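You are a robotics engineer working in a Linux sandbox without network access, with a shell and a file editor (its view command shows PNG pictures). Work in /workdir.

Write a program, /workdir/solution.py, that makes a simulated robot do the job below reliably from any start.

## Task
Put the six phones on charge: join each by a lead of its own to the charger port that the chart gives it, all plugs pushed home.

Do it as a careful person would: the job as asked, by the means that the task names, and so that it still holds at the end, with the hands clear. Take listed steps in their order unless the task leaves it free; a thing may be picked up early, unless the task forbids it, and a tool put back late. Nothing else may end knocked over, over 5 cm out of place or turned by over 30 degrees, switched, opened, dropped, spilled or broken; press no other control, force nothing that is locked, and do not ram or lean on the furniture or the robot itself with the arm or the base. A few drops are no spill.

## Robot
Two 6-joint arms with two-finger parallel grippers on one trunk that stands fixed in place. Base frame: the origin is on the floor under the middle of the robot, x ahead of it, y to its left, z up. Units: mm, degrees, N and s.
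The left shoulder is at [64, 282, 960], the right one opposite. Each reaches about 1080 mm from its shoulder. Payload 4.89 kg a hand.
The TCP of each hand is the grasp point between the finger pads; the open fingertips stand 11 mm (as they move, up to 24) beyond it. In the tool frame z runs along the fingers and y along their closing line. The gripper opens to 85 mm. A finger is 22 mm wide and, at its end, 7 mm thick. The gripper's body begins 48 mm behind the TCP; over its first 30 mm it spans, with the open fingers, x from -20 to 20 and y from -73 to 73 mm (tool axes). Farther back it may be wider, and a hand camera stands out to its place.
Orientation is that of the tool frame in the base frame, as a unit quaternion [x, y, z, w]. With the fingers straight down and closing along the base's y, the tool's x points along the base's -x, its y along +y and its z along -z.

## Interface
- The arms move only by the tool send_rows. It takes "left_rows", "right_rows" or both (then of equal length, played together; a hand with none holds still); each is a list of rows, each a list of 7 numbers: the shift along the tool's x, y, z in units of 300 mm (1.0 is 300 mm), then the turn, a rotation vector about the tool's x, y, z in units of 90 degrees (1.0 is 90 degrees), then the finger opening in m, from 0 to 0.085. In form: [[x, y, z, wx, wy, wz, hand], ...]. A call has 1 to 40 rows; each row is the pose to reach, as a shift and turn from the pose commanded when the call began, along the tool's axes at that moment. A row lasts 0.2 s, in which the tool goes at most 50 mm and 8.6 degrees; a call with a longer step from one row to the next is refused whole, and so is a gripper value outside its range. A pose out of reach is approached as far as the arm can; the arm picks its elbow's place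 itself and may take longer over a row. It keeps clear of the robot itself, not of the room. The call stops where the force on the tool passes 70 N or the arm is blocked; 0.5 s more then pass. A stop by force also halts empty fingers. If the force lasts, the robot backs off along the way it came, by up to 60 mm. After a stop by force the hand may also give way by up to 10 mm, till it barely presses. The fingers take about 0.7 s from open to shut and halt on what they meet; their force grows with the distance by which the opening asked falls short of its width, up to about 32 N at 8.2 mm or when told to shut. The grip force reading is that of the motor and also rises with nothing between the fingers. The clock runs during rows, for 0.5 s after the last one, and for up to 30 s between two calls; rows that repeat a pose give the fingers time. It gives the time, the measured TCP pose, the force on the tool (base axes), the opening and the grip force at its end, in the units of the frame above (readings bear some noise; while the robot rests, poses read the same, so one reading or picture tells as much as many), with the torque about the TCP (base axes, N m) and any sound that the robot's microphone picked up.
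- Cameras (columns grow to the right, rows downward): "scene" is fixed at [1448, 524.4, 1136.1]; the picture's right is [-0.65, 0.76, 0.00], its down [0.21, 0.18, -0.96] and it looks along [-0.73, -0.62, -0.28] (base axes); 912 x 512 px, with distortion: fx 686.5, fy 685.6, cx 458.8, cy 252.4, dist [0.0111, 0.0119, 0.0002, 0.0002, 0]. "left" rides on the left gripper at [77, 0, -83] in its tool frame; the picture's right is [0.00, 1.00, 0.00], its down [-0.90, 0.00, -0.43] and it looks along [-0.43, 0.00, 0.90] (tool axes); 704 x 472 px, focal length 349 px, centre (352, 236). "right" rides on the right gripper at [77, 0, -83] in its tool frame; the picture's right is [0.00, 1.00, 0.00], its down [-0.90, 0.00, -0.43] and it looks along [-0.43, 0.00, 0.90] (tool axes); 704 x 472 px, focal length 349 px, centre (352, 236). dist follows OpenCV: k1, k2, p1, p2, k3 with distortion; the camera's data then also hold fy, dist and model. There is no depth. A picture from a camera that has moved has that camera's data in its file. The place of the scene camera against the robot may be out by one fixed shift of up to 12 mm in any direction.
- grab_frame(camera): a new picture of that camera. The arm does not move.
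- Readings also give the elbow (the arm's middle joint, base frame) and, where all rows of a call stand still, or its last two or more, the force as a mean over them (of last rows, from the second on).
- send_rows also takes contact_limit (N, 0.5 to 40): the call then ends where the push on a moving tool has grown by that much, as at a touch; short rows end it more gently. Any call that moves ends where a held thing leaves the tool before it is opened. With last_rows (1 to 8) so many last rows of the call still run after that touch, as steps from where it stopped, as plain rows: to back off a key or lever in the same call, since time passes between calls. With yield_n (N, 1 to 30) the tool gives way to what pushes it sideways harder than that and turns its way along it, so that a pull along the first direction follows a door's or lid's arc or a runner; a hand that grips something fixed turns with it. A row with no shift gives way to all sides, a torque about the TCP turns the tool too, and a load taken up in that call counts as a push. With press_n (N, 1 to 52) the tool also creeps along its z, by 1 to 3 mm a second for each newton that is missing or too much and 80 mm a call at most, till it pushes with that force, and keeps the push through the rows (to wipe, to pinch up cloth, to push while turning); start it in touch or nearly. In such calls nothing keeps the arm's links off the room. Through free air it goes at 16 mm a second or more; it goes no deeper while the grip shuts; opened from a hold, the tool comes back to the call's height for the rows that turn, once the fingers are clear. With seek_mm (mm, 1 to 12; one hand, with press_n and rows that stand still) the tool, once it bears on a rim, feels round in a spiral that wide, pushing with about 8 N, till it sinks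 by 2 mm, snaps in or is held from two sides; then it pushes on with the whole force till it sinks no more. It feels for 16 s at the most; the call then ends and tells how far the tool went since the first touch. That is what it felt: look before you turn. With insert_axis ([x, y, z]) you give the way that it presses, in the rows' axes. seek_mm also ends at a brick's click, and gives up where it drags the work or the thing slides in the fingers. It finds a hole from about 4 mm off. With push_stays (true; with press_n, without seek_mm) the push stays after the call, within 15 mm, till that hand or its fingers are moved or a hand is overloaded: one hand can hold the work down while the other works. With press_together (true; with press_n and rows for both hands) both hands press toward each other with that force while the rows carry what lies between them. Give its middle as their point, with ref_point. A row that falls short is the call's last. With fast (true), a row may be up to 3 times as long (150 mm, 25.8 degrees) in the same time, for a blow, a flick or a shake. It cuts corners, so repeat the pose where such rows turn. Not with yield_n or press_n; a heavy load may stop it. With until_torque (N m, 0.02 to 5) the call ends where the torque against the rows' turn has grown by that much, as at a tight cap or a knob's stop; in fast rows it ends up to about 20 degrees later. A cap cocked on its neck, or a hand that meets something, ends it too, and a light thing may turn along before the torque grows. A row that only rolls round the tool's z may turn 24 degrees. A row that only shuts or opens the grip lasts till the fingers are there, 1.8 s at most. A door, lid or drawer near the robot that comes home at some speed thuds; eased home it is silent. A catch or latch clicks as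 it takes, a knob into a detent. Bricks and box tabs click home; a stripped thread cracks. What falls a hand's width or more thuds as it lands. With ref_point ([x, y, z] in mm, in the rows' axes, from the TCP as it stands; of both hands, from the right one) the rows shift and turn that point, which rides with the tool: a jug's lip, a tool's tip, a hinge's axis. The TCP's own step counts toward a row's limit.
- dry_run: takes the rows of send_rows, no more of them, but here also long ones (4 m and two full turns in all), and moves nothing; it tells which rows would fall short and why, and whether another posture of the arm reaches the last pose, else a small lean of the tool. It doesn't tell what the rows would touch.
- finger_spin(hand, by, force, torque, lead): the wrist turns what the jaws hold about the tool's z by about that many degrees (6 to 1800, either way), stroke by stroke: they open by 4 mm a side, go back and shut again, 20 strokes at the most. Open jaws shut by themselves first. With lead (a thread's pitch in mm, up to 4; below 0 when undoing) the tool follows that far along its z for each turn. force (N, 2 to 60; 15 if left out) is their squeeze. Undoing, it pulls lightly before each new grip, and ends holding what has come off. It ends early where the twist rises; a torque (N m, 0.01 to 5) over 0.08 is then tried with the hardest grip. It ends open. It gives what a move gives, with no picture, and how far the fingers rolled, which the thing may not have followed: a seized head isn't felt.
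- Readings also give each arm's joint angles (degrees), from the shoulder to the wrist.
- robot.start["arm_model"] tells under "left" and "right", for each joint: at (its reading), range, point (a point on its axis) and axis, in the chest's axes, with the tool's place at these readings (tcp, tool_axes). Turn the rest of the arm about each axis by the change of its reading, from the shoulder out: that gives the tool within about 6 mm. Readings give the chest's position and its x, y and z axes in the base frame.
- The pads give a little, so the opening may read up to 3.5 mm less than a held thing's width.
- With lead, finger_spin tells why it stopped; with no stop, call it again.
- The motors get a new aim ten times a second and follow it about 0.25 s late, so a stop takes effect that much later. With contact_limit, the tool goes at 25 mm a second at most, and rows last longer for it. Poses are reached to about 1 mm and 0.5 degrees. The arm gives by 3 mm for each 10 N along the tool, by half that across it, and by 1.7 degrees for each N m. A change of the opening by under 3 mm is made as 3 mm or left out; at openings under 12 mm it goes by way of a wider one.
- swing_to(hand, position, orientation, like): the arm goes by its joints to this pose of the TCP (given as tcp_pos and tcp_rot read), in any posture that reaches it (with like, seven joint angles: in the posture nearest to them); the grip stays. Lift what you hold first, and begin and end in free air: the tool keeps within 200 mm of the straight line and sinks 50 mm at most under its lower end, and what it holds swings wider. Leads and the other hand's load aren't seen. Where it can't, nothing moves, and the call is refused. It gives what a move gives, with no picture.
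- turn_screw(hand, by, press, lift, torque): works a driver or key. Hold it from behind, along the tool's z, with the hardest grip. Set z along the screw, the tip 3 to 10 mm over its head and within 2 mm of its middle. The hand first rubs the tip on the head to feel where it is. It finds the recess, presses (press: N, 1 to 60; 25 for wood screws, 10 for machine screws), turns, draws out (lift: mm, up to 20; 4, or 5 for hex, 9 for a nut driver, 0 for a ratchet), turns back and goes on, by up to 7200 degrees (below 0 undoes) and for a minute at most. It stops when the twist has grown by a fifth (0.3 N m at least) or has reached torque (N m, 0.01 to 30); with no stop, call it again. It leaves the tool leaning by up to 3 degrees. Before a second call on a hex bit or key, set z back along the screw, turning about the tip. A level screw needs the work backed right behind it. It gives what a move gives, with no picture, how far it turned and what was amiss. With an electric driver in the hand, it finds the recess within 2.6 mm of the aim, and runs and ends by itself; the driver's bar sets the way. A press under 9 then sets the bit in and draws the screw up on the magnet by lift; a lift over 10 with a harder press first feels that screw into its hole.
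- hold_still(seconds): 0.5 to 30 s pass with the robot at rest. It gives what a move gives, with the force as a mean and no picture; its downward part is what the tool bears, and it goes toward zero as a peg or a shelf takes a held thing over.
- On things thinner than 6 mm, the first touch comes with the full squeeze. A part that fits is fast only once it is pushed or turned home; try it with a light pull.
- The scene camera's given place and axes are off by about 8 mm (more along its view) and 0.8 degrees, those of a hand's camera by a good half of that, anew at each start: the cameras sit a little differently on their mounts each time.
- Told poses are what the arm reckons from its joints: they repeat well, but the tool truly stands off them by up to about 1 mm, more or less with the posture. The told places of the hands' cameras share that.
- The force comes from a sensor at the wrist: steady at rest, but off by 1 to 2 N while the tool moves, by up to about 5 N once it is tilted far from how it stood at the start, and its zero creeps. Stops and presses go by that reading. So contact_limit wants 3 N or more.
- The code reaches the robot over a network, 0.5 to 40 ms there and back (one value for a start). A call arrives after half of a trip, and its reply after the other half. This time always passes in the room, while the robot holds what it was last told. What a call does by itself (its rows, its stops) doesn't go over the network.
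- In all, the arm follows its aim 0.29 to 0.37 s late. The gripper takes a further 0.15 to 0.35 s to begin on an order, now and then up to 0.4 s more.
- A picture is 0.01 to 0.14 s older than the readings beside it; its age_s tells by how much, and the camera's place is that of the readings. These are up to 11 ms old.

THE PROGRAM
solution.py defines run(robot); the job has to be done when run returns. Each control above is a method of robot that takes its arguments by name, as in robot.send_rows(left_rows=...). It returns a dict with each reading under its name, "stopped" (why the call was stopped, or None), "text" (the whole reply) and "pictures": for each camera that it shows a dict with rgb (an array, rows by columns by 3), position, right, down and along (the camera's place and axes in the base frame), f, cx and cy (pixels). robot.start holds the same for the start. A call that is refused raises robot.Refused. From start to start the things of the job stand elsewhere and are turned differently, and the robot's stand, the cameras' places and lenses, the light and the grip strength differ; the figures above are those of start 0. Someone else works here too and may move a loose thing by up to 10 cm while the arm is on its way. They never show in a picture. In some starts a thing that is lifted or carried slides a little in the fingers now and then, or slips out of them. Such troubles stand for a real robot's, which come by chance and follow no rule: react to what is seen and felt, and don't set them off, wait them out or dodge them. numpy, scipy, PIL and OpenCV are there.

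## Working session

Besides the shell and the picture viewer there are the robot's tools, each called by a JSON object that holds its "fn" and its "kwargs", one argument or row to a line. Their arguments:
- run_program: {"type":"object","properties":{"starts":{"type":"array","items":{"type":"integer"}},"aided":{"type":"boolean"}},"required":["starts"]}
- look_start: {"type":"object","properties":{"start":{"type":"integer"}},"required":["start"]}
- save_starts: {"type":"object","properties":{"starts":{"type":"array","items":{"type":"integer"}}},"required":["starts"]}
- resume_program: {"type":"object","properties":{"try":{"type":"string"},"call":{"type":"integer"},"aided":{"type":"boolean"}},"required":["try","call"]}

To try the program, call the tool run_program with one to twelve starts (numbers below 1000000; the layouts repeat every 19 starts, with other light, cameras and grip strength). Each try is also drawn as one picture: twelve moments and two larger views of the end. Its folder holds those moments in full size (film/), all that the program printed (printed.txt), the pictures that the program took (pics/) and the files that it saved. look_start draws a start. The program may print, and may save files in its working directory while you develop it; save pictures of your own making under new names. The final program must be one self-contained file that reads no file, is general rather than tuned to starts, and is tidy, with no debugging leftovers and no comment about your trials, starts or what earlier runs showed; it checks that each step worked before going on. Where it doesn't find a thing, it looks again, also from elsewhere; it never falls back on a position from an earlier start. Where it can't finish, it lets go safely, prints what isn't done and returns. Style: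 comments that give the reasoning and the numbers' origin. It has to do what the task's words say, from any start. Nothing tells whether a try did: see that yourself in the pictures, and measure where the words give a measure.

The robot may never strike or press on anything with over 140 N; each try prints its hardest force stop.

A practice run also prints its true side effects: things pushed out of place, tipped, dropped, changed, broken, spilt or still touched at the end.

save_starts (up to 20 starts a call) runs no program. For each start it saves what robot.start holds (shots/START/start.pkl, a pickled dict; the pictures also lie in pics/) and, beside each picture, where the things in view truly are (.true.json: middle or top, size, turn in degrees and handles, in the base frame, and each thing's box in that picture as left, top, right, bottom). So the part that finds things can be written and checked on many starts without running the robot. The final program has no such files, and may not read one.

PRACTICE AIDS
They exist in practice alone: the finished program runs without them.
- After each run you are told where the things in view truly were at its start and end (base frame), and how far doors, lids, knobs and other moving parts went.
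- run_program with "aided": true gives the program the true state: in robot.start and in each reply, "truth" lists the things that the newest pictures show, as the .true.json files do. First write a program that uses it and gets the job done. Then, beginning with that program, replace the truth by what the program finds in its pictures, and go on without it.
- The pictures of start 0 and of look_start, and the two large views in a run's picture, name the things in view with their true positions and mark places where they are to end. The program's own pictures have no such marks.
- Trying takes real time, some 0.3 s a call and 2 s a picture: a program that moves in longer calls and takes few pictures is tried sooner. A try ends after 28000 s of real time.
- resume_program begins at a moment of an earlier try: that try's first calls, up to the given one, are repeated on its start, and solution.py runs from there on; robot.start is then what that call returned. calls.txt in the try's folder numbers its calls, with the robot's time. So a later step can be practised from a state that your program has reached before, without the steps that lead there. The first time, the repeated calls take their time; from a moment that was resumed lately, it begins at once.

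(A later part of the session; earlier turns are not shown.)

```bash
cd /workdir && for s in 395; do echo "== $s"; python dev/s.py 048_start$s | cut -c1-330; done; grep -h "PUSHED" runs/048_*/log.txt; grep -c "stands out" runs/048_*/log.txt
```

```text
== 395

S21[23] sw(835,-29,87 q0.81)>phone3[25][27] q0.79 e6/0 take0,0,0 ins[36] [-0.2 -0.5 0.8] 90.0 90 t7.1 OK [ 0.3 -0. -0.1]
S40[42][44][46] ww(874,-31,87 q0.79)>port2[48][50] q0.80 take0,0,0 ins[59] [ 0.6 -1.1 1.4] 90.0 90 t8.8 OK [ 0.2 0.1 -0.3]
S63[65] sb(869,27,104 q0.68)>phone6[67][69] q0.72 e0/4 take0,0,2 ins[81] [-0.3 -0.6 -1. ] 90.0 89 t1.3 t1.1 t4.1 r8.1 OK(1, 0) [ 1.8 -1.2 1.5]
S92[94] wb(924,21,154 q0.74)>port3[96][98] q0.77 shift wb(925,21,154>(914,-6,105 sl0,-15,15
S103[105] wb(922,-9,131 q0.72)>port3[107][109] q0.73 take0,0,8[117] before level [-0.5 -3.1 1.5] 91.0 90 level 0 0 0 1.9 ins side-13[122] [ 0.4 -2.2 0.3] 90.0 90 t7.2 OK [0.3 1.8 0.1]
S126[128] shift ww(1010,56,106>(939,-16,105 shift sw(972,45,105>(909,-16,105[130][132] q0.76 sl0,0,30
S138[140] shift ww(1009,55,106>(944,-26,105[142][144] q0.73 other 0.69 sl0,10,41
S149[151] shift ww(995,36,107>(939,-26,105[153][155] q0.75 other 0.69 sl0,0,36
S161[163] sw(912,-13,103 q0.68)>phone5[165][167] q0.70 e-6/0 hemmed shift sw(912,-14,103>(899,-26,103 sl0,0,9 e-6/0
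S172[174] sw(903,-25,99 q0.72)>phone5[176][178] q0.72 e-6/-4 take0,5,2 ins[189] [ 0.5 -1.5 0.5] 90.0 90 t5.9 OK [ 0.2 0.4 -0.2]
S193[195][197][199] ww(965,-71,105 q0.69)>port1[201][203] q0.67 other 0.58 shift ww(964,-70,104>(919,-41,104 sl0,-30,18
S208[210][212][214] ww(957,-69,104 q0.69)>port1[216][218] q0.64 other 0.58 shift ww(957,-70,102>(914,-36,102 sl0,-30,15
S223[225][227][229] ww(955,-69,105 q0.67)>port1[231][233] q0.63 other 0.58 shift ww(955,-70,103>(909,-36,103 sl0,-30,15
S239[241][243][245] ww(955,-69,105 q0.68)>port1[247][249] q0.64 other 0.58 shift ww(954,-71,103>(909,-36,103 sl0,-45,21
S254[256][258][260] ww(953,-68,106 q0.68)>port1[262][264] q0.64 other 0.58 shift ww(953,-71,103>(909,-36,103 sl0,-45,18
S269[271][273][275] ww(953,-69,105 q0.68)>port1 HEARD: pop'] hang [904.4 92.7 743.2] [ 894.4 38.3 1193.2] True ins[288] [ 0.2 -0.2 0.4] 90.0 90 t6.7 OK [ 0.1 -0.1 -0.2]
S292[294][296][298] ww(933,97,184 q0.80)>port1[300][302] q0.58 z762.1 t-9.4 lying ww(934,94,179 q0.67) shift ww(934,94,179>(909,-16,129 sl0,-45,27
S308[310][312][314] ww(921,19,147 q0.66)>port1[316][318] q0.46 z744.1 t-4.4 lying ww(921,18,147 q0.67) shift ww(921,18,147>(904,4,105 sl0,0,15
S323[325][327][329] ww(917,9,140 q0.68)>port1[331][333] q0.65 other 0.58 e12/32 take0,-5,8 TROUBLE the fingers closed to 0.0 mm on the wide plug
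S343[345] ww(949,-10,147 q0.67)>port1[347][349] q0.50 lying ww(949,-10,147 q0.68) shift ww(949,-10,147>(919,-41,105 sl0,-15,18 e6/0
S354[356][358][360] ww(923,-40,115 q0.71)>port1[362][364] q0.73 e-30/4 take0,10,6 TROUBLE something lies beside the wide plug
S369[371] ww(937,-46,86 q0.69)>port1[373][375] q0.69 e-6/-8 take0,10,4 TROUBLE something lies beside the wide plug
S380[382][384][386] ww(941,-45,91 q0.70)>port1[388][390] q0.68 shift ww(941,-45,90>(919,-31,90 sl0,0,15 e-12/0
S395[397][399][401] ww(959,-40,109 q0.72)>port1[403][405] q0.70 e-24/0 take-20,20,6 TROUBLE the fingers closed to 4.8 mm on the wide plug
S413[415][417][419] ww(967,-39,110 q0.69)>port1 HEARD: pop'] hang [904.4 102.7 743.2] [ 895.3 47.9 1193. ] True ins[432] [ 0.2 0.8 -0.2] 90.0 94 t8.7 OK [ 0.2 -2. 0. ]
S436[438][440][442] ww(925,111,196 q0.79)>port1[444][446] q0.63 z752.4 t-5.8 other 0.69 shift ww(914,119,203>(874,54,153 sl0,-105,27
S452[454][456][458] ww(884,42,159 q0.82)>port1[460][462] q0.80 e-12/0 take0,-5,4[470] before level [ 0.3 -2.6 2.4] 90.0 75 level 80 -5 10 -0.7 ins[475] [-0.1 -2. 2. ] 90.0 84 t3.2 t-1.1 t1.6 r3.2 r7.2 OK(-3, 0) [ 0.3 3.4 -1. ]
S487[489][491][493] HEARD: pop'] ins[501] [-0. 0.5 -0.2] 89.0 93 t7.8 OK [ 0.3 -1.4 0.6]
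S505[507][509][511] ?wb(800,-2,11 q0.73)>port4[513][515] q0.46 z745.7 t12.2 lying wb(820,-10,17 q0.33) other 0.57 TROUBLE the wide plug is not where it was seen
S516[518][520][522] ?wb(800,-2,11 q0.73)>port4[524][526] q0.46 z745.3 t10.0 lying wb(814,-10,4 q0.22) other 0.57 TROUBLE the wide plug is not where it was seen
S527[529][531][533] ?wb(800,-2,11 q0.73)>port4[535][537] q0.28 z744.7 t7.2 lying wb(820,-10,17 q0.32) other 0.57 TROUBLE the wide plug is not where it was seen
S538[540][542][544] sb(806,25,342 q0.69)>phone4[546][548] q0.78 e0/-24 take0,0,0 ins[561] [ 0.4 -0.9 0.3] 90.0 90 t5.9 OK [ 0.3 0.8 -0.3]
S565[567][569][571] ?wb(800,-2,11 q0.73)>port4 HEARD: pop'] hang [854.4 92.7 743.2] [ 842.1 19.9 1145.1] False ins[584] [ 0.4 -0.6 0. ] 90.0 86 t6.7 OK [ 0.3 -0.2 0.7]
S588[590][592][594] ?wb(800,-2,11 q0.73)>port4[596][598] q0.03 z750.5 t37.6 lying wb(815,-4,17 q0.09) other 0.22 TROUBLE the wide plug is not where it was seen
S599[601][603][605] ?wb(800,-2,11 q0.73)>port4[607][609] q0.03 z749.8 t33.2 lying wb(815,-4,17 q0.09) other 0.22 TROUBLE the wide plug is not where it was seen
S610[612][614][616] ?wb(800,-2,11 q0.73)>port4[618][620] q0.30 z752.1 t-47.9 lying wb(874,-36,182 q0.22) other 0.35 TROUBLE the wide plug is not where it was seen
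S621[623][625][627] ?wb(800,-2,11 q0.73)>port4 HEARD: pop'] hang [824.3 12.8 743.2] [ 814.5 -42.8 1192.7] True ins[640] [ 0.4 -0.7 0.4] 90.0 89 t6.7 OK [-0.1 0.1 -0.2]
S644[646][648][650] wb(859,-52,18 q0.59)>port4[652][654] q0.55 z750.1 t35.4 lying wb(856,-52,19 q0.41) other 0.47 shift wb(858,-49,30>(834,-6,60 sl-7,10,47 e-12/0
S660[662][664][666] ?wb(848,-30,30 q0.55)>port4[668][670] q0.41 z747.4 t20.6 lying wb(864,-57,41 q0.51) shift wb(864,-57,41>(839,-16,60 TROUBLE the wide plug at [864. -57. 743.] is out of reach
S671[673][675][677] ?wb(864,-57,41 q0.51)>port4[679][681] q0.39 z747.4 t20.7 lying wb(864,-57,40 q0.50) shift wb(864,-57,40>(829,-16,60 TROUBLE the wide plug at [864. -57. 743.] is out of reach
S682[684][686][688] ?wb(864,-57,40 q0.50)>port4[690][692] q0.42 z747.3 t20.0 lying wb(864,-57,41 q0.46) other 0.40 TROUBLE the wide plug is not where it was seen
S693[695][697][699] ?wb(864,-57,40 q0.50)>port4[701][703] q0.41 z747.3 t20.0 lying wb(864,-57,41 q0.49) other 0.40 shift wb(864,-57,41>(839,-16,60 TROUBLE the wide plug at [864. -57. 743.] is out of reach
S704[706][708][710] ww(695,-6,94 q0.75)>port6[712][714] q0.79 take0,0,0 ins[723] [-0.1 -2.1 0.2] 90.0 90 t8.1 OK [0.4 0.8 0.2]
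S727[729][731][733] sw(658,-13,77 q0.80)>phone2[735][737] q0.79 e6/0 take0,0,0 ins[746] [ 0.1 -1.4 0.5] 90.0 90 t0.6 t0.4 t2.9 r7.2 OK(1, 0) [ 2. -0.4 -0. ]
S757[759][761][763] HEARD: pop'] ins side31[773] [-0.4 -0.5 0.8] 90.0 90 t9.3 OK [ 0.8 -0.3 0. ]
S777[779][781][783] wb(616,-39,86 q0.67)>port5[785][787] q0.73 e6/0 take0,0,0 ins[796] t9.6 OK [ 0.4 -0.6 -0.2]
S800[802][804][806] sb(580,-41,73 q0.72)>phone1[808][810] q0.74 take0,0,0 ins[819] t7.5 OK [ 0.5 -0.3 -0.2]
S823[825][827][829] ?wb(864,-57,41 q0.49)>port4 HEARD: pop'] hang [854.4 82.7 743.2] [ 843.7 27.6 1193.6] True ins[842] [-0.4 0.1 0.4] 90.0 89 t6.9 OK [ 0.2 -0.3 -0.1]
S846[848] wb(891,-19,67 q0.66)>port4[850][852] q0.55 z755.5 t28.8 lying wb(892,-20,70 q0.41) other 0.51 hemmed shift wb(891,-13,76>(874,-6,76 sl0,0,9 e-12/0
S857[859] wb(892,-23,69 q0.66)>port4[861][863] q0.61 z747.3 t19.9 lying wb(893,-24,71 q0.67) e6/0 take0,5,0[871] before level [-0.1 1.6 1.8] 270.0 83 level 0 5 0 0.7 ins side13[876] [-0.5 1.4 1.9] 270.0 83 t5.1 t2.5 t5.0 r5.0 r10.3 OK(-3, 0) [ 0.6 -0.9 -1.1][890][892][894][896][898][900][902] stands out port 6 -0.43 stands out p
S902 HEARD: pop'] ins[910] [ 0.1 -2. 1. ] 91.0 88 t6.2 OK [0.6 0.1 0.2][916][918][920][922][924][926][928] stands out port 6 -0.40 stands out phone 2 from the robot 0.31 stands out port 2 3.14 stands out phone 3 from the robot 0.77 stands out port 5 -0.54 stands out phone 1 from the robot -0.31 stands out port 4 0.03 stands out 
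S928 HEARD: pop'] STOP:and): the held thing left the tool; the comma ins TROUBLE the fingers are 0.0 mm apart with the wide plug
S939[941][943][945] ww(928,-55,80 q0.68)>port1[947][949] q0.65 e6/0 take0,10,4[957] before level [ 0.2 -1.2 1.3] 90.0 91 level 80 10 10 0.9 ins[962] [ 0.4 -0.6 0.5] 90.0 90 t-1.0 t-0.2 t3.8 r9.0 OK(1, 0) [ 1.2 -0. -0.2][975][977][979][981][983][985][987] stands out port 6 -0.50 stands out phone 2 from the robot 0.36 stands out p
PUSHED port 2 [-0.7 -3.9  0.5] [ 3.9 22.2  1.3]
PUSHED phone 3 from the robot [-0.4 -1.6  0.3] [ 3.1 21.9  0.5]
PUSHED port 3 [-0.2 -1.   0.5] [ 3.  21.8  0.4]
runs/048_start380/log.txt:24
runs/048_start381/log.txt:12
runs/048_start383/log.txt:12
runs/048_start384/log.txt:12
runs/048_start386/log.txt:12
runs/048_start388/log.txt:12
runs/048_start390/log.txt:12
runs/048_start391/log.txt:12
runs/048_start395/log.txt:60
runs/048_start398/log.txt:12
runs/048_start399/log.txt:12
runs/048_start407/log.txt:12
```

```bash
cd /workdir && grep -n "^inspect\|stands out\|PUSHED\|^-- state\|TROUBLE\|SEATED\|heard" runs/048_start395/log.txt | tail -145 | cut -c1-170 | awk '!/stands out/ || $NF>0.5' | awk '!/inspect/ || /[01]\.[6-9]|[1-9]\.[0-9][0-9] \[/' | tail -70; grep "stands out" runs/048_start380/log.txt | head -12
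```

```text
1502:inspect phone 6 from the robot sb(988,-115,97 q0.69 z807.7 t-3.0) 1.96 [(-173.0, 90)]
1503:inspect port 1 ww(915,-65,85 q0.84 z764.7 t-3.0) 1.42 [(176.0, 91)]
1504:inspect phone 5 from the robot sw(911,-115,92 q0.88 z807.7 t-3.0) 0.62 [(-178.0, 92)]
1507:stands out port 2 2.97
1508:stands out phone 3 from the robot 0.94
1516:stands out phone 5 from the robot 0.80
1517:-- state 902
1521:    r 9 aim [982.6 -82.2 820.9] at [982.4 -81.9 820.5] F [-0.4  0.3  1.1] gap 13.6 t 1851.6  ['heard: pop']
1528:    r 10 aim [983.2 -95.7 820.7] at [ 982.5 -106.3  821.3] F [ 2.7 20.8 -0.1] gap 13.6 t 1860.1  ['heard: snap']
1531:SEATED phone 6 from the robot (0, 0) off [0.6 0.1 0.2] F [-1.4  3.2  1.4]
1548:inspect port 6 ww(674,-65,89 q0.87 z765.3 t0.0) 0.28 [(180.0, 90)]
1549:inspect phone 2 from the robot sw(677,-114,89 q0.82 z808.9 t3.0) 0.39 [(180.0, 89)]
1550:inspect port 2 ww(866,-65,92 q0.72 z764.7 t-3.0) 0.62 [(-178.0, 90)]
1551:inspect phone 3 from the robot sw(754,-114,93 q0.86 z808.9 t3.0) 0.88 [(-176.0, 87)]
1553:inspect phone 1 from the robot sb(599,-114,91 q0.69 z807.2 t-6.0) 0.61 []
1555:inspect phone 4 from the robot sb(833,-115,91 q0.97 z807.7 t-3.0) 0.39 [(-180.0, 89)]
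1556:inspect port 3 wb(818,-65,92 q0.93 z763.4 t-9.0) 0.99 [(-178.0, 92)]
1557:inspect phone 6 from the robot sb(990,-115,89 q0.70 z807.7 t-3.0) 0.39 [(180.0, 89)]
1558:inspect port 1 ww(915,-65,85 q0.83 z765.3 t0.0) 1.39 [(176.0, 91)]
1559:inspect phone 5 from the robot sw(911,-115,91 q0.89 z807.7 t-3.0) 0.39 [(-178.0, 92)]
1562:stands out port 2 3.14
1563:stands out phone 3 from the robot 0.77
1572:-- state 928
1578:    r 9 aim [915.9 -41.3 789.5] at [916.  -41.5 789.3] F [-0.4 -0.5 -0.2] gap 16.0 t 1890.8  ['heard: pop']
1583:TROUBLE the fingers are 0.0 mm apart with the wide plug
1586:-- state 939
1633:    r 5 aim [914.9 -64.8 788. ] at [915.2 -65.3 788.2] F [ 1.5 19.5 -1.6] gap 16.0 t 1956.2  ['heard: snap']
1636:SEATED port 1 (1, 0) off [ 1.2 -0.  -0.2] F [-1.7  2.6 -0.1]
1653:inspect port 6 ww(674,-65,90 q0.86 z765.3 t0.0) 0.00 [(180.0, 90)]
1654:inspect phone 2 from the robot sw(677,-114,89 q0.83 z808.9 t3.0) 0.39 [(180.0, 89)]
1655:inspect port 2 ww(866,-65,93 q0.71 z764.7 t-3.0) 0.88 [(-177.0, 91)]
1656:inspect phone 3 from the robot sw(754,-114,92 q0.84 z808.9 t3.0) 0.62 [(-177.0, 88)]
1657:inspect port 5 wb(722,-65,91 q0.97 z765.3 t0.0) 0.28 []
1658:inspect phone 1 from the robot sb(599,-114,89 q0.66 z807.7 t-3.0) 0.39 []
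1659:inspect port 4 wb(770,-65,90 q0.97 z765.3 t0.0) 0.00 [(0.0, 88)]
1660:inspect phone 4 from the robot sb(833,-115,90 q0.91 z808.3 t0.0) 0.00 [(-180.0, 89)]
1661:inspect port 3 wb(818,-65,92 q0.97 z763.4 t-9.0) 0.99 [(-179.0, 92)]
1662:inspect phone 6 from the robot sb(990,-115,89 q0.69 z807.7 t-3.0) 0.39 [(180.0, 90)]
1663:inspect port 1 ww(914,-65,89 q0.76 z764.7 t-3.0) 0.39 [(180.0, 90)]
1664:inspect phone 5 from the robot sw(911,-115,91 q0.85 z808.9 t3.0) 0.39 [(-179.0, 86)]
1667:stands out port 2 3.18
1668:stands out phone 3 from the robot 1.06
1683:PUSHED port 2 [-0.7 -3.9  0.5] [ 3.9 22.2  1.3]
1693:PUSHED phone 3 from the robot [-0.4 -1.6  0.3] [ 3.1 21.9  0.5]
1711:inspect port 6 ww(674,-65,90 q0.88 z765.3 t0.0) 0.00 [(180.0, 90)]
1712:inspect phone 2 from the robot sw(677,-114,89 q0.86 z808.9 t3.0) 0.39 [(180.0, 89)]
1713:inspect port 2 ww(866,-65,90 q0.88 z765.3 t0.0) 0.00 [(180.0, 90)]
1714:inspect phone 3 from the robot sw(755,-114,89 q0.86 z808.9 t3.0) 0.39 [(-180.0, 89)]
1716:inspect phone 1 from the robot sb(599,-114,91 q0.68 z807.7 t-3.0) 0.39 []
1717:inspect port 4 wb(770,-65,89 q0.88 z765.3 t0.0) 0.28 [(0.0, 88)]
1718:inspect phone 4 from the robot sb(833,-115,90 q0.94 z807.7 t-3.0) 0.27 [(-180.0, 89)]
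1719:inspect port 3 wb(818,-65,92 q0.95 z763.4 t-9.0) 0.99 [(-179.0, 92)]
1720:inspect phone 6 from the robot sb(990,-115,89 q0.71 z807.7 t-3.0) 0.39 [(180.0, 90)]
1721:inspect port 1 ww(914,-65,89 q0.75 z764.7 t-3.0) 0.39 [(180.0, 90)]
1722:inspect phone 5 from the robot sw(911,-115,91 q0.83 z808.3 t0.0) 0.28 [(-178.0, 86)]
1726:stands out phone 3 from the robot 0.52
1731:stands out port 3 0.57
1734:stands out phone 5 from the robot 0.51
1741:PUSHED port 3 [-0.2 -1.   0.5] [ 3.  21.8  0.4]
1759:inspect port 6 ww(674,-65,89 q0.86 z765.3 t0.0) 0.28 [(180.0, 90)]
1760:inspect phone 2 from the robot sw(677,-114,89 q0.85 z808.9 t3.0) 0.39 [(180.0, 89)]
1761:inspect port 2 ww(866,-65,90 q0.89 z764.7 t-3.0) 0.27 [(180.0, 90)]
1762:inspect phone 3 from the robot sw(755,-114,90 q0.83 z808.9 t3.0) 0.27 [(-180.0, 89)]
1764:inspect phone 1 from the robot sb(599,-114,90 q0.68 z807.2 t-6.0) 0.55 []
1765:inspect port 4 wb(770,-65,90 q0.89 z765.3 t0.0) 0.00 [(0.0, 88)]
1766:inspect phone 4 from the robot sb(833,-115,91 q0.93 z807.7 t-3.0) 0.39 [(-180.0, 89)]
1768:inspect phone 6 from the robot sb(989,-115,93 q0.69 z808.3 t0.0) 0.83 [(180.0, 90)]
1769:inspect port 1 ww(914,-65,89 q0.76 z764.7 t-3.0) 0.39 [(180.0, 90)]
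1770:inspect phone 5 from the robot sw(911,-115,92 q0.83 z808.9 t3.0) 0.62 [(-178.0, 86)]
1774:stands out phone 3 from the robot 0.76
stands out port 1 0.74
stands out phone 5 from the robot -0.01
stands out port 2 -0.21
stands out phone 3 from the robot 0.47
stands out port 6 -0.11
stands out phone 2 from the robot 0.11
stands out port 3 0.05
stands out phone 6 from the robot -0.42
stands out port 4 -0.05
stands out phone 4 from the robot 0.01
stands out port 5 0.07
stands out phone 1 from the robot -0.67
```

```bash
cd /workdir && python dev/s.py 048_start380 | cut -c1-260 | tail -8; grep -n "^inspect\|PUSHED\|^-- state\|TROUBLE\|SEATED\|heard" runs/048_start380/log.txt | tail -34 | cut -c1-150; grep "stands out" runs/048_start380/log.txt | tail -12; python dev/s.py 048_start383 | cut -c1-300
```

```text
S316[318][320][322] sb(749,23,82 q0.57)>phone4[324][326] q0.58 lying sb(749,22,82 q0.56) other 0.62 e6/-28 hemmed shift sb(749,23,81>(737,13,81 sl0,0,0 e-18/0
S331[333] sb(737,11,77 q0.68)>phone4[335][337] q0.69 other 0.62 e6/-20 hemmed shift sb(737,10,76>(752,-3,76 sl0,0,0 e6/0
S342[344] sb(750,-2,83 q0.76)>phone4[346][348] q0.74 take0,0,0 ins[358] [-0.3 0.2 0.5] 90.0 90 t6.1 OK [-1.2 0.4 -0.2]
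S362[364] sw(700,-39,87 q0.79)>phone2[366][368] q0.80 e6/0 take0,0,0 ins[377] [-0.1 0.1 1. ] 90.0 90 t6.2 OK [-1.2 0.5 -0.2]
S381[383] ww(736,-44,108 q0.77)>port6[385][387] q0.79 take0,0,0 ins side31[396] [-0.7 0.2 1.5] 90.0 90 t9.2 OK [-1. 0.1 -0.4]
S400[402] wb(680,70,84 q0.77)>port5[404][406] q0.74 take0,0,0 ins[415] t9.2 OK [-1. 0.1 -0.1]
S419[421] sb(636,64,21 q0.77)>phone1[423][425] q0.77 e0/8 take-5,0,0 ins[439] t4.7 OK [-0.1 2.3 -0.2][445][447][449][451][453][455][457] stands out port 1 0.74 stands out phone 5 from the robot -0.01 stands out port 2 -0.21 stands out phone 3 from the robot 0.
S457 HEARD: pop'] ins[467] [-0.7 0.4 1.4] 90.0 88 t8.2 OK [-0.9 0.7 0.2][473][475][477][479][481][483][485] stands out port 1 0.02 stands out phone 5 from the robot -0.00 stands out port 2 -0.02 stands out phone 3 from the robot 0.28 stands out port 6 -0.05 st
656:-- state 400
679:    r 10 aim [723.1 -51.3 786.5] at [723.3 -65.1 786.4] F [ 4.1 24.  -2.6] gap 16.0 t 776.4  ['heard: snap']
682:SEATED port 5 (0, 0) off [-1.   0.1 -0.1] F [ 2.2 -2.7 -0.8]
685:-- state 419
713:    r 10 aim [ 599.1 -103.2  830. ] at [ 599.8 -112.4  830.6] F [ 5.6 21.8 -1.8] gap 12.0 t 830.4  ['heard: snap']
716:SEATED phone 1 from the robot (0, 0) off [-0.1  2.3 -0.2] F [ 2.3 -2.6 -0.3]
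733:inspect port 1 ww(917,-67,85 q0.57 z764.6 t-3.0) 1.42 [(177.0, 88)]
734:inspect phone 5 from the robot sw(913,-116,90 q0.80 z808.2 t0.0) 0.00 [(180.0, 90)]
735:inspect port 2 ww(868,-67,90 q0.66 z763.9 t-6.0) 0.55 [(-180.0, 90)]
736:inspect phone 3 from the robot sw(757,-116,89 q0.78 z808.8 t3.0) 0.39 [(180.0, 89)]
737:inspect port 6 ww(676,-66,90 q0.83 z765.2 t0.0) 0.00 [(-180.0, 90)]
738:inspect phone 2 from the robot sw(679,-116,90 q0.75 z808.8 t3.0) 0.27 [(180.0, 89)]
739:inspect port 3 wb(820,-67,90 q0.77 z764.6 t-3.0) 0.27 [(180.0, 90)]
740:inspect phone 6 from the robot sb(992,-117,88 q0.62 z807.1 t-6.0) 0.78 [(180.0, 90)]
741:inspect port 4 wb(772,-67,90 q0.81 z765.2 t0.0) 0.00 [(180.0, 90)]
742:inspect phone 4 from the robot sb(836,-116,90 q0.86 z808.2 t0.0) 0.00 [(180.0, 90)]
743:inspect port 5 wb(724,-66,90 q0.83 z764.6 t-3.0) 0.27 []
744:inspect phone 1 from the robot sb(600,-116,90 q0.56 z807.6 t-3.0) 0.27 []
757:-- state 457
763:    r 9 aim [916.7 -42.7 789.1] at [916.7 -42.7 789.2] F [ 0.7 -1.1  0.3] gap 16.0 t 859.8  ['heard: pop']
770:    r 10 aim [915.7 -53.  789.2] at [915.  -65.9 789.6] F [ 3.9 21.2  0.7] gap 16.0 t 870.1  ['heard: snap']
773:SEATED port 1 (0, 0) off [-0.9  0.7  0.2] F [-1.2  4.5  2.1]
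790:inspect port 1 ww(916,-67,90 q0.86 z765.2 t0.0) 0.00 [(180.0, 89)]
791:inspect phone 5 from the robot sw(913,-116,89 q0.80 z808.8 t3.0) 0.39 [(179.0, 87)]
792:inspect port 2 ww(868,-67,90 q0.83 z765.2 t0.0) 0.00 [(-180.0, 90)]
793:inspect phone 3 from the robot sw(757,-116,89 q0.72 z808.8 t3.0) 0.39 [(180.0, 89)]
794:inspect port 6 ww(676,-66,90 q0.83 z765.2 t0.0) 0.00 [(-180.0, 90)]
795:inspect phone 2 from the robot sw(679,-116,90 q0.75 z808.2 t0.0) 0.00 [(180.0, 89)]
796:inspect port 3 wb(820,-67,91 q0.76 z764.6 t-3.0) 0.39 [(180.0, 90)]
797:inspect phone 6 from the robot sb(992,-117,89 q0.62 z807.1 t-6.0) 0.61 [(180.0, 89)]
798:inspect port 4 wb(772,-67,90 q0.79 z765.2 t0.0) 0.00 [(180.0, 90)]
799:inspect phone 4 from the robot sb(836,-116,90 q0.82 z808.2 t0.0) 0.00 [(180.0, 90)]
800:inspect port 5 wb(724,-66,90 q0.85 z764.6 t-3.0) 0.27 []
801:inspect phone 1 from the robot sb(600,-116,91 q0.62 z807.6 t-3.0) 0.39 []
stands out port 1 0.02
stands out phone 5 from the robot -0.00
stands out port 2 -0.02
stands out phone 3 from the robot 0.28
stands out port 6 -0.05
stands out phone 2 from the robot 0.08
stands out port 3 0.13
stands out phone 6 from the robot -0.52
stands out port 4 0.06
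stands out phone 4 from the robot 0.00
stands out port 5 -0.03
stands out phone 1 from the robot -0.56

S21[23] ww(845,6,89 q0.77)>port2[25][27] q0.77 take0,0,0 ins[36] [-0.2 -1. 1.1] 90.0 89 t9.1 OK [ 0.4 -0.1 -0.1]
S40[42][44][46] sw(806,3,69 q0.76)>phone3[48][50] q0.79 e6/8 take0,0,0 ins[62] [-0.3 0.2 0.8] 90.0 90 t7.3 OK [ 0.1 -0.7 -0.6]
S66[68] sb(891,48,78 q0.68)>phone6[70][72] q0.74 take0,15,0 ins[81] [0.3 0.3 0.8] 90.0 91 t7.4 OK [ 0.2 -0.8 -0.3]
S85[87] wb(944,-9,97 q0.69)>port3[89][91] q0.69 take-5,25,6[99] before level [-0. -0.4 -0.6] 91.0 104 level 0 25 10 2.1 ins side-13[104] [-0.2 -0.5 1.4] 90.0 91 t9.5 OK [ 0.5 -0.6 0.1]
S108[110] shift ww(1019,-8,157>(924,14,107[112][114] q0.76 sl0,-45,33
S120[122] ww(947,4,118 q0.73)>port1[124][126] q0.74 shift ww(947,5,117>(899,14,105 sl0,0,18
S131[133] sw(932,-31,139 q0.74)>phone5[135][137] q0.78 take0,-5,8 STOP:and): the held thing left the tool; the comma TROUBLE the fingers closed to 0.0 mm on the small plug
S144[146] shift ww(948,30,144>(924,-6,105[148][150] q0.79 sl0,-15,21
S155[157] ww(922,-9,112 q0.78)>port1[159][161] q0.76 take0,10,8[169] before level [-0.2 -1.2 1.9] 91.0 90 level 120 10 10 1.7 ins[174] [ 0.2 -1.2 0.6] 90.0 90 t8.9 OK [0.4 0.1 0.5]
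S178[180] sw(983,79,201 q0.77)>phone5[182] TROUBLE the right hand was held up at [853. 151. 866.]
S183[185] sw(982,80,202 q0.78)>phone5[187] TROUBLE the right hand was held up at [853. 152. 866.]
S188[190] sw(983,79,201 q0.77)>phone5[192] TROUBLE the right hand was held up at [853. 152. 867.]
S193[195] sw(982,79,201 q0.77)>phone5 HEARD: pop'] hang [784.2 122.8 742.3] [ 773.8 67.6 1192.3] True ins[208] [-0.3 -0.9 1.3] 90.0 90 t8.8 OK [0.4 0. 0.1]
S212[214] sw(791,26,357 q0.76)>phone5[216][218] q0.80 z743.6 t6.9 e18/4 take0,0,0[231] before level [0.3 0.7 0.8] 270.0 91 level 110 0 0 0.0 ins[236] [-0.4 1. 0.7] 270.0 90 t7.2 OK [ 0.2 -0.8 -0.3]
S240[242] HEARD: pop'] ins[250] [0.2 0.3 0.8] 90.0 91 t6.2 OK [0.3 0.3 0.1]
S254[256] wb(771,-19,99 q0.74)>port4[258][260] q0.69 z744.2 t-6.5 take0,0,0[268] before level [ 0.1 -0.6 -0.2] 90.0 84 level 0 0 0 0.2 ins side-43[273] [ 0.2 -1.4 1.3] 90.0 90 t8.7 OK [0.5 0.1 0.2]
S277[279] sb(733,-28,91 q0.71)>phone4[281][283] q0.74 take0,0,0 ins[292] [-0.2 0.5 1. ] 90.0 90 t7.3 OK [ 0.1 -0.5 -0.1]
S296[298] ww(698,-4,95 q0.76)>port6[300][302] q0.77 e6/0 take0,0,0 ins[311] [ 0.3 -0.6 1.3] 90.0 91 t0.4 t0.2 t4.4 r9.4 OK(1, 0) [ 0.6 -0.4 -0.3]
S322[324] sw(660,-11,78 q0.74)>phone2[326][328] q0.79 e6/8 take0,0,0 ins[340] [-0.4 0.2 0.7] 90.0 90 t7.2 OK [ 0.1 -0.2 0. ]
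S344[346] HEARD: pop'] ins side31[356] [ 0.4 -0.7 1.2] 90.0 90 t9.0 OK [0.8 0. 0.2]
S360[362] wb(619,40,110 q0.67)>port5[364][366] q0.67 e0/24 take0,0,0 ins[378] t7.0 OK [ 0.9 1.9 -0. ]
S382[384] sb(594,17,38 q0.69)>phone1[386][388] q0.73 e0/-8 take0,0,0 ins[399] t7.8 OK [ 0.7 -1. 0. ][405][407][409][411][413][415][417] stands out port 6 -0.17 stands out phone 2 from the robot 0.03 stands out port 2 0.17 stands out phone 3 from the robot -0.03 stands out port 1 -0.26 stands out pho
```

```bash
cd /workdir && awk '/-- state 178/,/-- state 188/' runs/048_start383/log.txt | cut -c1-220; sed -n 178,345p src/60_skills.py; grep -h "held up" runs/04[1-8]*/log.txt runs/03[7-9]*/log.txt | sort | uniq -c
```

```text
-- state 178
    r 9 aim [ 759.1   -2.2 1028.8] at [ 759.5   -1.4 1028.6] F [ 0.1  0.  -0.2] gap 85.3 t 339.4  
  picture 180
overview [ww(698,-4,95 q0.75), sw(660,-8,96 q0.76), sw(983,79,201 q0.77), wb(772,-19,99 q0.74), sb(734,-26,98 q0.72), wb(631,51,114 q0.74), sb(597,34,115 q0.70)]
===== sw(983,79,201 q0.77) for phone 5 from the robot
    r 8 aim [778.6 196.9 874.6] at [778.4 197.4 874. ] F [-0.5 -0.2  1. ] gap 85.3 t 344.7  
  picture 182
    r 4 aim [864.2 147.4 865.9] at [853.1 151.4 866.4] F [-0.7  0.5  1. ] gap 85.3 t 346.1  
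TROUBLE the right hand was held up at [853. 151. 866.]
-- state 183
    r 9 aim [ 804.1  -17.2 1028.8] at [ 803.9  -16.6 1030.1] F [-0.1  0.2 -0.8] gap 85.3 t 348.7  
  picture 185
overview [ww(697,-3,95 q0.77), sw(659,-8,95 q0.76), sw(982,80,202 q0.78), wb(771,-19,99 q0.75), sb(733,-25,98 q0.69), wb(630,52,114 q0.72), sb(596,35,115 q0.69)]
===== sw(982,80,202 q0.78) for phone 5 from the robot
    r 8 aim [778.1 198.  874.6] at [777.  197.5 873.5] F [-0.3  0.2  1.5] gap 85.3 t 353.9  
  picture 187
    r 4 aim [863.7 148.6 865.9] at [853.2 151.6 866.4] F [ 0.  -0.1  1.8] gap 85.3 t 355.3  
TROUBLE the right hand was held up at [853. 152. 866.]
-- state 188
            # It leans as far as the reach asks for, and then stands back to keep its height.
            aim = rough.middle + aside * direction(heading + 90)
            for roll in range(0, 50, 4):
                axes = hand_frame(heading, 0, roll)
                pos = aim - (112 + 1.5 * roll) * axes[:, 2]
                if self.hand.forearm(pos, axes):
                    break
            tops.append(Tabletop(self.look_from(pos, heading, 0, roll), station))
        plug, best = locate(rough, eye, tops[1], tops[0]), tops[1]
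        log('close', plug)  #D
        # A poor fit may come from cables in the air above it, which the overlay leaves out.
        if plug.score < 0.62:
            overlay = Overlay(tops)
            sink = rough.middle[2] - station.table - end.kind.height / 2
            lying = overlay.plug_near(rough.moved(-sink * UP), [end.kind])
            log('  lying', lying)  #D
            if lying.score > plug.score + 0.04:
                plug, best = lying, overlay
        for t in self.truth:  #D
            if 'plug' in t['name'] and np.linalg.norm(t['centre'] - plug.middle) < 15: log('   truth', t['name'], t['centre'] - plug.at((plug.kind.length - plug.kind.tip_length) / 2), (t['yaw'] - 90) % 360, 'tilt', 90 - t['tilt'])  #D
        end.hint = None
        other = best.plug_near(plug, [WIDE if plug.kind is SMALL else SMALL])
        log('  other %.2f' % other.score) if other.score > plug.score - 0.1 else 0  #D
        if plug.score < max(0.48, other.score - 0.07):
            end.searched.append(rough.middle)
            raise Trouble('the %s plug is not where it was seen' % end.kind.name)
        plug.measured = best is tops[1] and plug.score > 0.6
        end.plug, end.eye = plug, tops[1].eye
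        return tops

    def plan_grasp(self, plug, pitches, others, limit, shove=False):
        """The plainest grasp that the arm can make among these other ends, or None.

        `pitches` are those that suit its hole, and `limit` is the greatest oddness allowed.  The
        pads square a plug that lies up to 20 degrees off their line.  Pitched backward, they only
        catch its rear corners.  Rolled far, or rolled and turned, the upper one may ride up on the
        plug and tip it over.  With `shove` the fingers may push a loose plug out of their way.
        """
        def oddness(choice):
            turn, pitch, roll = choice
            return (np.square(choice) @ [1, 0.5, 4] + 3 * abs(turn) * roll + 100 * (roll > 6)
                    + 200 * (pitch not in pitches) + PLAIN * (pitch < -5 or roll > 8))

        if any(other.hole and overlap(plug, other.plug) for other in others):
            return None
        choices = itertools.product(range(-20, 21, 5), range(-20, 31, 5), range(0, 13, 2))
        for choice in sorted(choices, key=oddness):
            if oddness(choice) > limit:
                break
            grasp = Grasp(plug, *choice, self.station.table, pitches)
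            if grasp.bites and any(self.lands(grasp, back * direction(plug.heading), others)
                                   for back in (LANDINGS if shove else [0])):
                return grasp
        return None

    def lands(self, grasp, offset, others):
        """Whether the open fingers can come down so far from a grasp, clear of the other ends,
        and slide from there to the grasp without meeting one that sits in a hole."""
        seated = [other for other in others if other.hole]
        return (self.fits(grasp.pos + offset, grasp.axes, grasp.opening, others)
                and all(self.fits(grasp.pos + share * offset, grasp.axes, grasp.opening, seated)
                        for share in ((0, 0.5) if offset.any() else ())))

    def way_in(self, end, over, axes, tops, grasp=None):
        """Where the fingers had best come down: by how much beside a plug, and how much behind it,
        and about how many cables they will meet even so.

        From the side, the shut fingers push away a cable that hangs along and above the plug.  From
        behind or before it, the open fingers of a `grasp` push away one that lies across it.  But
        they must not land on a cable, nor sweep a low one over the plug, which would take it along.
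        A place is taken to be filled if all the pictures show the same colour there.
        """
        station, plug = self.station, end.plug
        sideways, backward = direction(plug.heading - 90), direction(plug.heading)
        across, along = np.meshgrid(np.arange(-40, 41), np.arange(-58, 49))
        heights = np.arange(-plug.kind.height, 80, 2)
        tips = over + axes @ [0, 0, FINGER_LENGTH]
        places = np.array([grid(tips + height * UP, sideways, backward, across[0], along[:, 0])
                           for height in heights])
        filled = np.min([top.read(top.without(other.plug for other in self.loose()),
                                  top.as_seen(np.concatenate(places))) for top in tops], 0)
        filled = filled.max(2).reshape(places.shape[:3])
        # Cables sink toward the table on their way from the phones, so the rest is likely a mirage.
        beside, ahead, height = np.moveaxis(station.local(places), -1, 0)
        filled *= np.where(height < np.maximum(SOCKET_HEIGHT - 0.4 * ahead, 18), 1, 0.3)
        high, low = filled[heights > -2].max(0), filled[heights < 10].max(0)
        level = filled[abs(heights - 4) < 6].max(0)
        # Close to the phones their cables do not show against the charger; yet caught on its edge
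        # there, a cable would lever its plug out.  Each runs somewhere in a band 16 mm wide.
        for other in self.seated():
            high += 0.3 * ((other.kind is SMALL) & (ahead[0] < 45)
                           & (abs(beside[0] - self.across(other.hole.place)) < 8))

        def crossed(layer, footprint):
            """About 1 if a cable runs through the footprint."""
            return min(layer[footprint].sum() / (20 * CABLE_WIDTH), 1.2)

        def risk(choice):
            """In cables met; a detour counts for a fraction of one."""
            aside, back = choice
            row = abs(along - back) < FINGER_WIDTH / 2 + 2
            landing, swept = abs(across - aside) < 9, abs(across - aside / 2) < abs(aside) / 2 + 9
            total = (crossed(high, row & landing) + 0.7 * crossed(level, row & swept)
                     + abs(aside) / 150 + abs(back) / 100 + 0.2 * (back < 0) + 0.2 * self.whim(end))
            if grasp:
                under_fingers = abs(abs(across) - grasp.opening / 2 - FINGER_THICK / 2) < 4
                total += crossed(low, row & under_fingers)
            return total

        def possible(aside, back):
            others = [other for other in self.ends if other is not end]
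            return (self.fits(over + aside * sideways + back * backward, axes, 0, self.seated())
                    and (not grasp or self.lands(grasp, back * backward, others)))

        choices = sorted(itertools.product(range(-30, 31, 6), LANDINGS if grasp else [0]), key=risk)
        aside, back = next((choice for choice in choices if possible(*choice)), (0, 0))
        log('  way', aside, back, '%.2f of %.2f' % (risk((aside, back)), risk((0, 0))))  #D
        return aside * sideways, back * backward, risk((aside, back))

    def hemmed(self, plug, tops):
        """Whether a cable runs along a plug's flank.  The fingers would pinch it too, and fling its
        lead about.  One that is high above the plug shows there in only one of the pictures."""
        slanted, top = tops
        foot = np.append(plug.front[:2], self.station.table + CABLE_WIDTH / 2)
        outward = plug.kind.width / 2 + np.arange(2, 5.1, 0.5)
        others = top.without([plug]).sum(2)
        for turn in (-90, 90):
            flank = grid(foot, direction(plug.heading + turn), direction(plug.heading), outward,
                         np.arange(2, plug.kind.length + 1))
            both = np.minimum(top.read(others, top.as_seen(flank)),
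                              slanted.read(slanted.cover, slanted.as_seen(flank)))
            if both.max(1).mean() > 0.65:
                return True
        return False

    def come_over(self, end, over, axes, aside):
        """Bring the shut fingers down by so much `aside` of a plug, and then to just above it."""
        hand, entry = self.hand, over + aside
        high = entry - 85 * axes[:, 2] / -axes[2, 2]
        hand.move(leg(high, hand.leaned(high, axes), 0, dwell=2),
                  leg(entry - 35 * axes[:, 2], axes, step=30))
        # The force reading wanders while the hand moves, so one stop may be a false one.
        if not hand.travel(leg(entry, step=5, dwell=1), leg(over, step=5, dwell=1),
                           contact_limit=5):
            hand.travel(leg(np.append(hand.pos[:2], over[2]), step=3), leg(over, step=3, dwell=1),
                        contact_limit=5)
        if np.linalg.norm(hand.pos - over) > 4:
            raise Trouble('the way to the %s plug is barred' % end.kind.name)

    def take(self, end, grasp, aside, back):
        """Pick up a loose plug, with the fingers coming down so far `aside` and `back` from it."""
        hand, kind, plug = self.hand, end.kind, end.plug
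        log('take', plug, grasp.turn, grasp.pitch, grasp.roll)  #D
        self.come_over(end, grasp.over + back, grasp.axes, aside)
        hand.grip(grasp.opening)
        # On their way along the plug the fingertips keep 1.5 mm off the table, or they would jam.
        down = grasp.pos + back + 1.5 * back.any() * UP
        if not hand.travel(leg(down, step=2), contact_limit=4):
            # They stand on something; if that is a cable, they can pass over it and still bite.
            if hand.pos[2] - grasp.pos[2] > CABLE_WIDTH + 1:
                raise Trouble('something lies beside the %s plug' % kind.name)
            hand.travel(leg(hand.pos + (0.4 + back.any() - 0.1 * grasp.roll) * UP))
        if back.any():
            along = leg(np.append(grasp.pos[:2], hand.aim[2]), step=4, dwell=1)
            if not hand.travel(along, contact_limit=5):
                raise Trouble('a cable holds the fingers off the %s plug' % kind.name)
            hand.travel(leg(hand.aim - 1.5 * UP))
        hand.grip(0)
      1 TROUBLE the right hand was held up at [685.  13. 855.]
      1 TROUBLE the right hand was held up at [745.  17. 856.]
      1 TROUBLE the right hand was held up at [746.  16. 864.]
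      1 TROUBLE the right hand was held up at [746.  20. 816.]
      1 TROUBLE the right hand was held up at [853. 151. 866.]
      1 TROUBLE the right hand was held up at [853. 152. 866.]
      1 TROUBLE the right hand was held up at [853. 152. 867.]
      1 TROUBLE the right hand was held up at [932. -73. 843.]
      2 TROUBLE the right hand was held up at [932. -74. 842.]
      1 TROUBLE the right hand was held up at [933. -74. 841.]
      3 TROUBLE the right hand was held up at [933. -74. 842.]
      1 TROUBLE the right hand was held up at [933. -75. 842.]
```

```bash
cd /workdir && sed -n 160,186p src/60_skills.py; sed -n 345,470p src/60_skills.py; grep -l "held up at \[93" runs/0[34]*/log.txt
```

```text
        legs = (leg(hand.pos + min(lift, 10) * UP, step=5),
                leg(hand.pos + lift * (UP - lean * across), step=30))
        return lift <= 0 or hand.travel(*legs, **options)

    def above(self, pos, axes):
        """The leg to the carrying height over a pose."""
        over = np.append(pos[:2], self.station.table + CARRY_HEIGHT + FINGER_LENGTH)
        return leg(over, self.hand.leaned(over, axes), step=35, dwell=1)

    def look_at(self, end):
        """Measure a loose plug from 200 mm, from above and from 125 mm to its side, with the open
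        fingers over all cables.  Return both pictures."""
        station, (rough, eye) = self.station, end.hint or (end.plug, end.eye)
        # The hand turns along with a plug that is over 30 degrees off square, to keep it in view.
        off_square = wrapped(2 * (rough.heading - station.heading)) / 2
        heading = station.heading + np.clip(off_square - np.clip(off_square, -30, 30), -30, 60)
        tops = []
        for aside in (125, 0):
            # It leans as far as the reach asks for, and then stands back to keep its height.
            aim = rough.middle + aside * direction(heading + 90)
            for roll in range(0, 50, 4):
                axes = hand_frame(heading, 0, roll)
                pos = aim - (112 + 1.5 * roll) * axes[:, 2]
                if self.hand.forearm(pos, axes):
                    break
            tops.append(Tabletop(self.look_from(pos, heading, 0, roll), station))
        plug, best = locate(rough, eye, tops[1], tops[0]), tops[1]
        hand.grip(0)
        # On the plug alone, the gap is within 2 mm of its width; a cable adds 3.6 mm.
        if hand.gap > kind.width + 2.2 and hand.pos[2] < grasp.pos[2] + 2:
            # A cable is caught along with the plug: take the plug above it.
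            hand.grip(grasp.opening)
            hand.travel(leg(np.append(grasp.pos[:2], grasp.pos[2] + CABLE_WIDTH - grasp.rough)))
            hand.grip(0)
        if not -1.5 < hand.gap - kind.width < 2.2:
            if not plug.measured:
                end.searched.append(plug.middle)
            raise Trouble('the fingers closed to %.1f mm on the %s plug' % (hand.gap, kind.name))
        # The pads turn the plug about its middle until it lies square between them.
        middle = hand.axes.T @ (plug.middle - hand.pos) * [1, 0, 1]
        front = middle - kind.length / 2 * plug_axis(grasp.pitch)
        log('hold', front, hand.gap)  #D
        self.hold = Hold(end, front, grasp.pitch, rough=grasp.rough or not plug.measured)
        end.fumbles, end.setbacks, end.searched = 0, 0, []
        if back @ plug.axis > 0:
            # The cable that was pushed forward lies on the tip, which is drawn out from under it.
            hand.travel(leg(hand.pos + back + 5 * plug.axis + 2 * UP, step=5), contact_limit=6)
        if not self.rise(contact_limit=6):
            # Mostly the gripper has only brushed a cable, but that may have shifted the plug in it.
            self.hold.rough = True
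            if not self.rise(contact_limit=14):
                raise Trouble('the %s plug is caught under something, or has slipped' % kind.name)
        self.check_hold()

    def check_hold(self):
        """The grip's width tells whether the plug is still there, and has not rolled in it."""
        kind, gap = self.hold.kind, self.hand.gap
        if self.hold.roll:
            # The pads give by 0.2 mm; another 0.4 mm are lost when the plug rolls by 14 degrees.
            sound = -0.6 < gap - np.hypot(kind.width, kind.height) < 2
        else:
            sound = abs(gap - kind.width) < 2
        if not sound:
            raise Trouble('the fingers are %.1f mm apart with the %s plug' % (gap, kind.name))

    def held_front(self):
        """Where the front face of the held plug is."""
        return self.hand.pos + self.hand.axes @ self.hold.front

    def put_down(self, laid):
        """Lay the held plug on the table like this one."""
        hand, hold = self.hand, self.hold
        log('put down', laid)  #D
        axes = hand_frame(laid.heading, hold.pitch, hold.roll)
        pos = laid.front - axes @ hold.front
        self.rise()
        hand.turn_toward(axes)
        near = pos + 20 * UP
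        hand.travel(self.above(pos, axes), leg(near, hand.leaned(near, axes), step=25, dwell=1))
        hand.travel(leg(pos - UP, step=3), contact_limit=4)
        hold.end.plug = laid
        self.let_go()

    def let_go(self):
        """Open the fingers by no more than frees the plug, as others may sit close by, and rise."""
        if not self.hand.opening:
            self.hand.grip(self.hand.gap + 9)
        self.hold = None
        self.rise()

    def slide(self, end, shift, turn, tops, nearer=0):
        """Press a fingertip on a plug and draw it along over the table by this shift and turn.

        This needs no room beside the plug, and the hand may lean as far as the reach asks for.
        A plug at the very limit of that is first drawn a short way, and pressed so much `nearer`.
        """
        hand, plug, kind, way = self.hand, end.plug, end.kind, shift / FOLLOWS
        # The finger begins on the plug's trailing side, as it creeps forward over it.
        sideways = direction(plug.heading - 90)
        early = np.clip((shift - way) @ sideways / 2, 2 - kind.width / 2, kind.width / 2 - 2)
        early += np.copysign(nearer, shift @ sideways)
        sink = (plug.middle[2] - self.station.table - kind.height / 2) * UP

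        def stroke(back, skew, roll):
            """Poses along the way, with the hand growing as upright as the reach allows."""
            spot = plug.at(kind.length / 2 + back) + early * sideways + kind.height / 2 * UP

            def pose(share, last_roll):
                axes = hand_frame(plug.heading + skew + share * turn, 0,
                                  roll + share * (last_roll - roll))
                edge = [0, -np.sign(roll) * FINGER_THICK, FINGER_LENGTH]
                return spot + share * way - axes @ edge, axes

            last_roll = next((less for less in np.sign(roll) * np.arange(6, abs(roll), 3)
                              if self.reaches(*pose(1, less - 2 * np.sign(roll)))), roll)
            return (pose(share, last_roll) for share in np.linspace(0, 1, 5))

        def oddness(choice):
            """Best is an upright fingertip on the plug's middle, with its long edge along it."""
            back, skew, roll = choice
            return (3 * abs(back) + abs(wrapped(2 * skew)) / 8 + abs(roll) + 8 * self.whim(end)
                    + abs(wrapped(plug.heading + skew - self.station.heading)) / 10)

        def possible(choice):
            return all(self.fits(pos - sink, axes, 0, self.seated())
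                       for pos, axes in stroke(*choice))

        # Near the robot, a hand that leans far would fold the arm up against itself.
        lean = 48 if self.overreach(plug) > -60 else 24
        if nearer:
            choices = itertools.product((0, -7), range(-180, 180, 5), range(36, lean + 1))
        else:
            choices = itertools.product((0, 8, 16), range(-180, 180, 15), range(-lean, lean + 1, 3))
        choice = next(filter(possible, sorted(choices, key=oddness)), None)
        if not choice and nearer < kind.width / 2 - 3:
            short = shift * min(22 / np.linalg.norm(shift), 1)
            return self.slide(end, short, 0, tops, nearer + 1.5)
        if not choice:
            raise Trouble('the %s plug at %s is out of reach' % (kind.name, plug.middle.round()))
        log('slide', plug, shift[:2], '%.0f' % turn, 'near', nearer, 'hand', *choice)  #D
        (first, axes), *others = stroke(*choice)
        over = first + (2 + 0.25 * abs(plug.tilt)) * UP
        self.come_over(end, over, axes, self.way_in(end, over, axes, tops)[0])
        hand.travel(leg(first - sink - 6 * UP, step=2), contact_limit=4)
        # 1.2 mm beyond the touch make some 4 N.  At over 10 mm a second the fingertip would skid.
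        pressed = (hand.pos[2] - first[2] - 1.2) * UP
        log('  pressed', pressed[2])  #D
        hand.travel(leg(first + pressed, dwell=1),
                    *(leg(pos + pressed, axes, step=1.8) for pos, axes in others),
                    leg(dwell=1), leg(others[-1][0] + pressed + 5 * UP), contact_limit=9)
        end.plug = plug.moved(shift - sink, turn)
        self.rise(contact_limit=5)

runs/037_start205/log.txt
```

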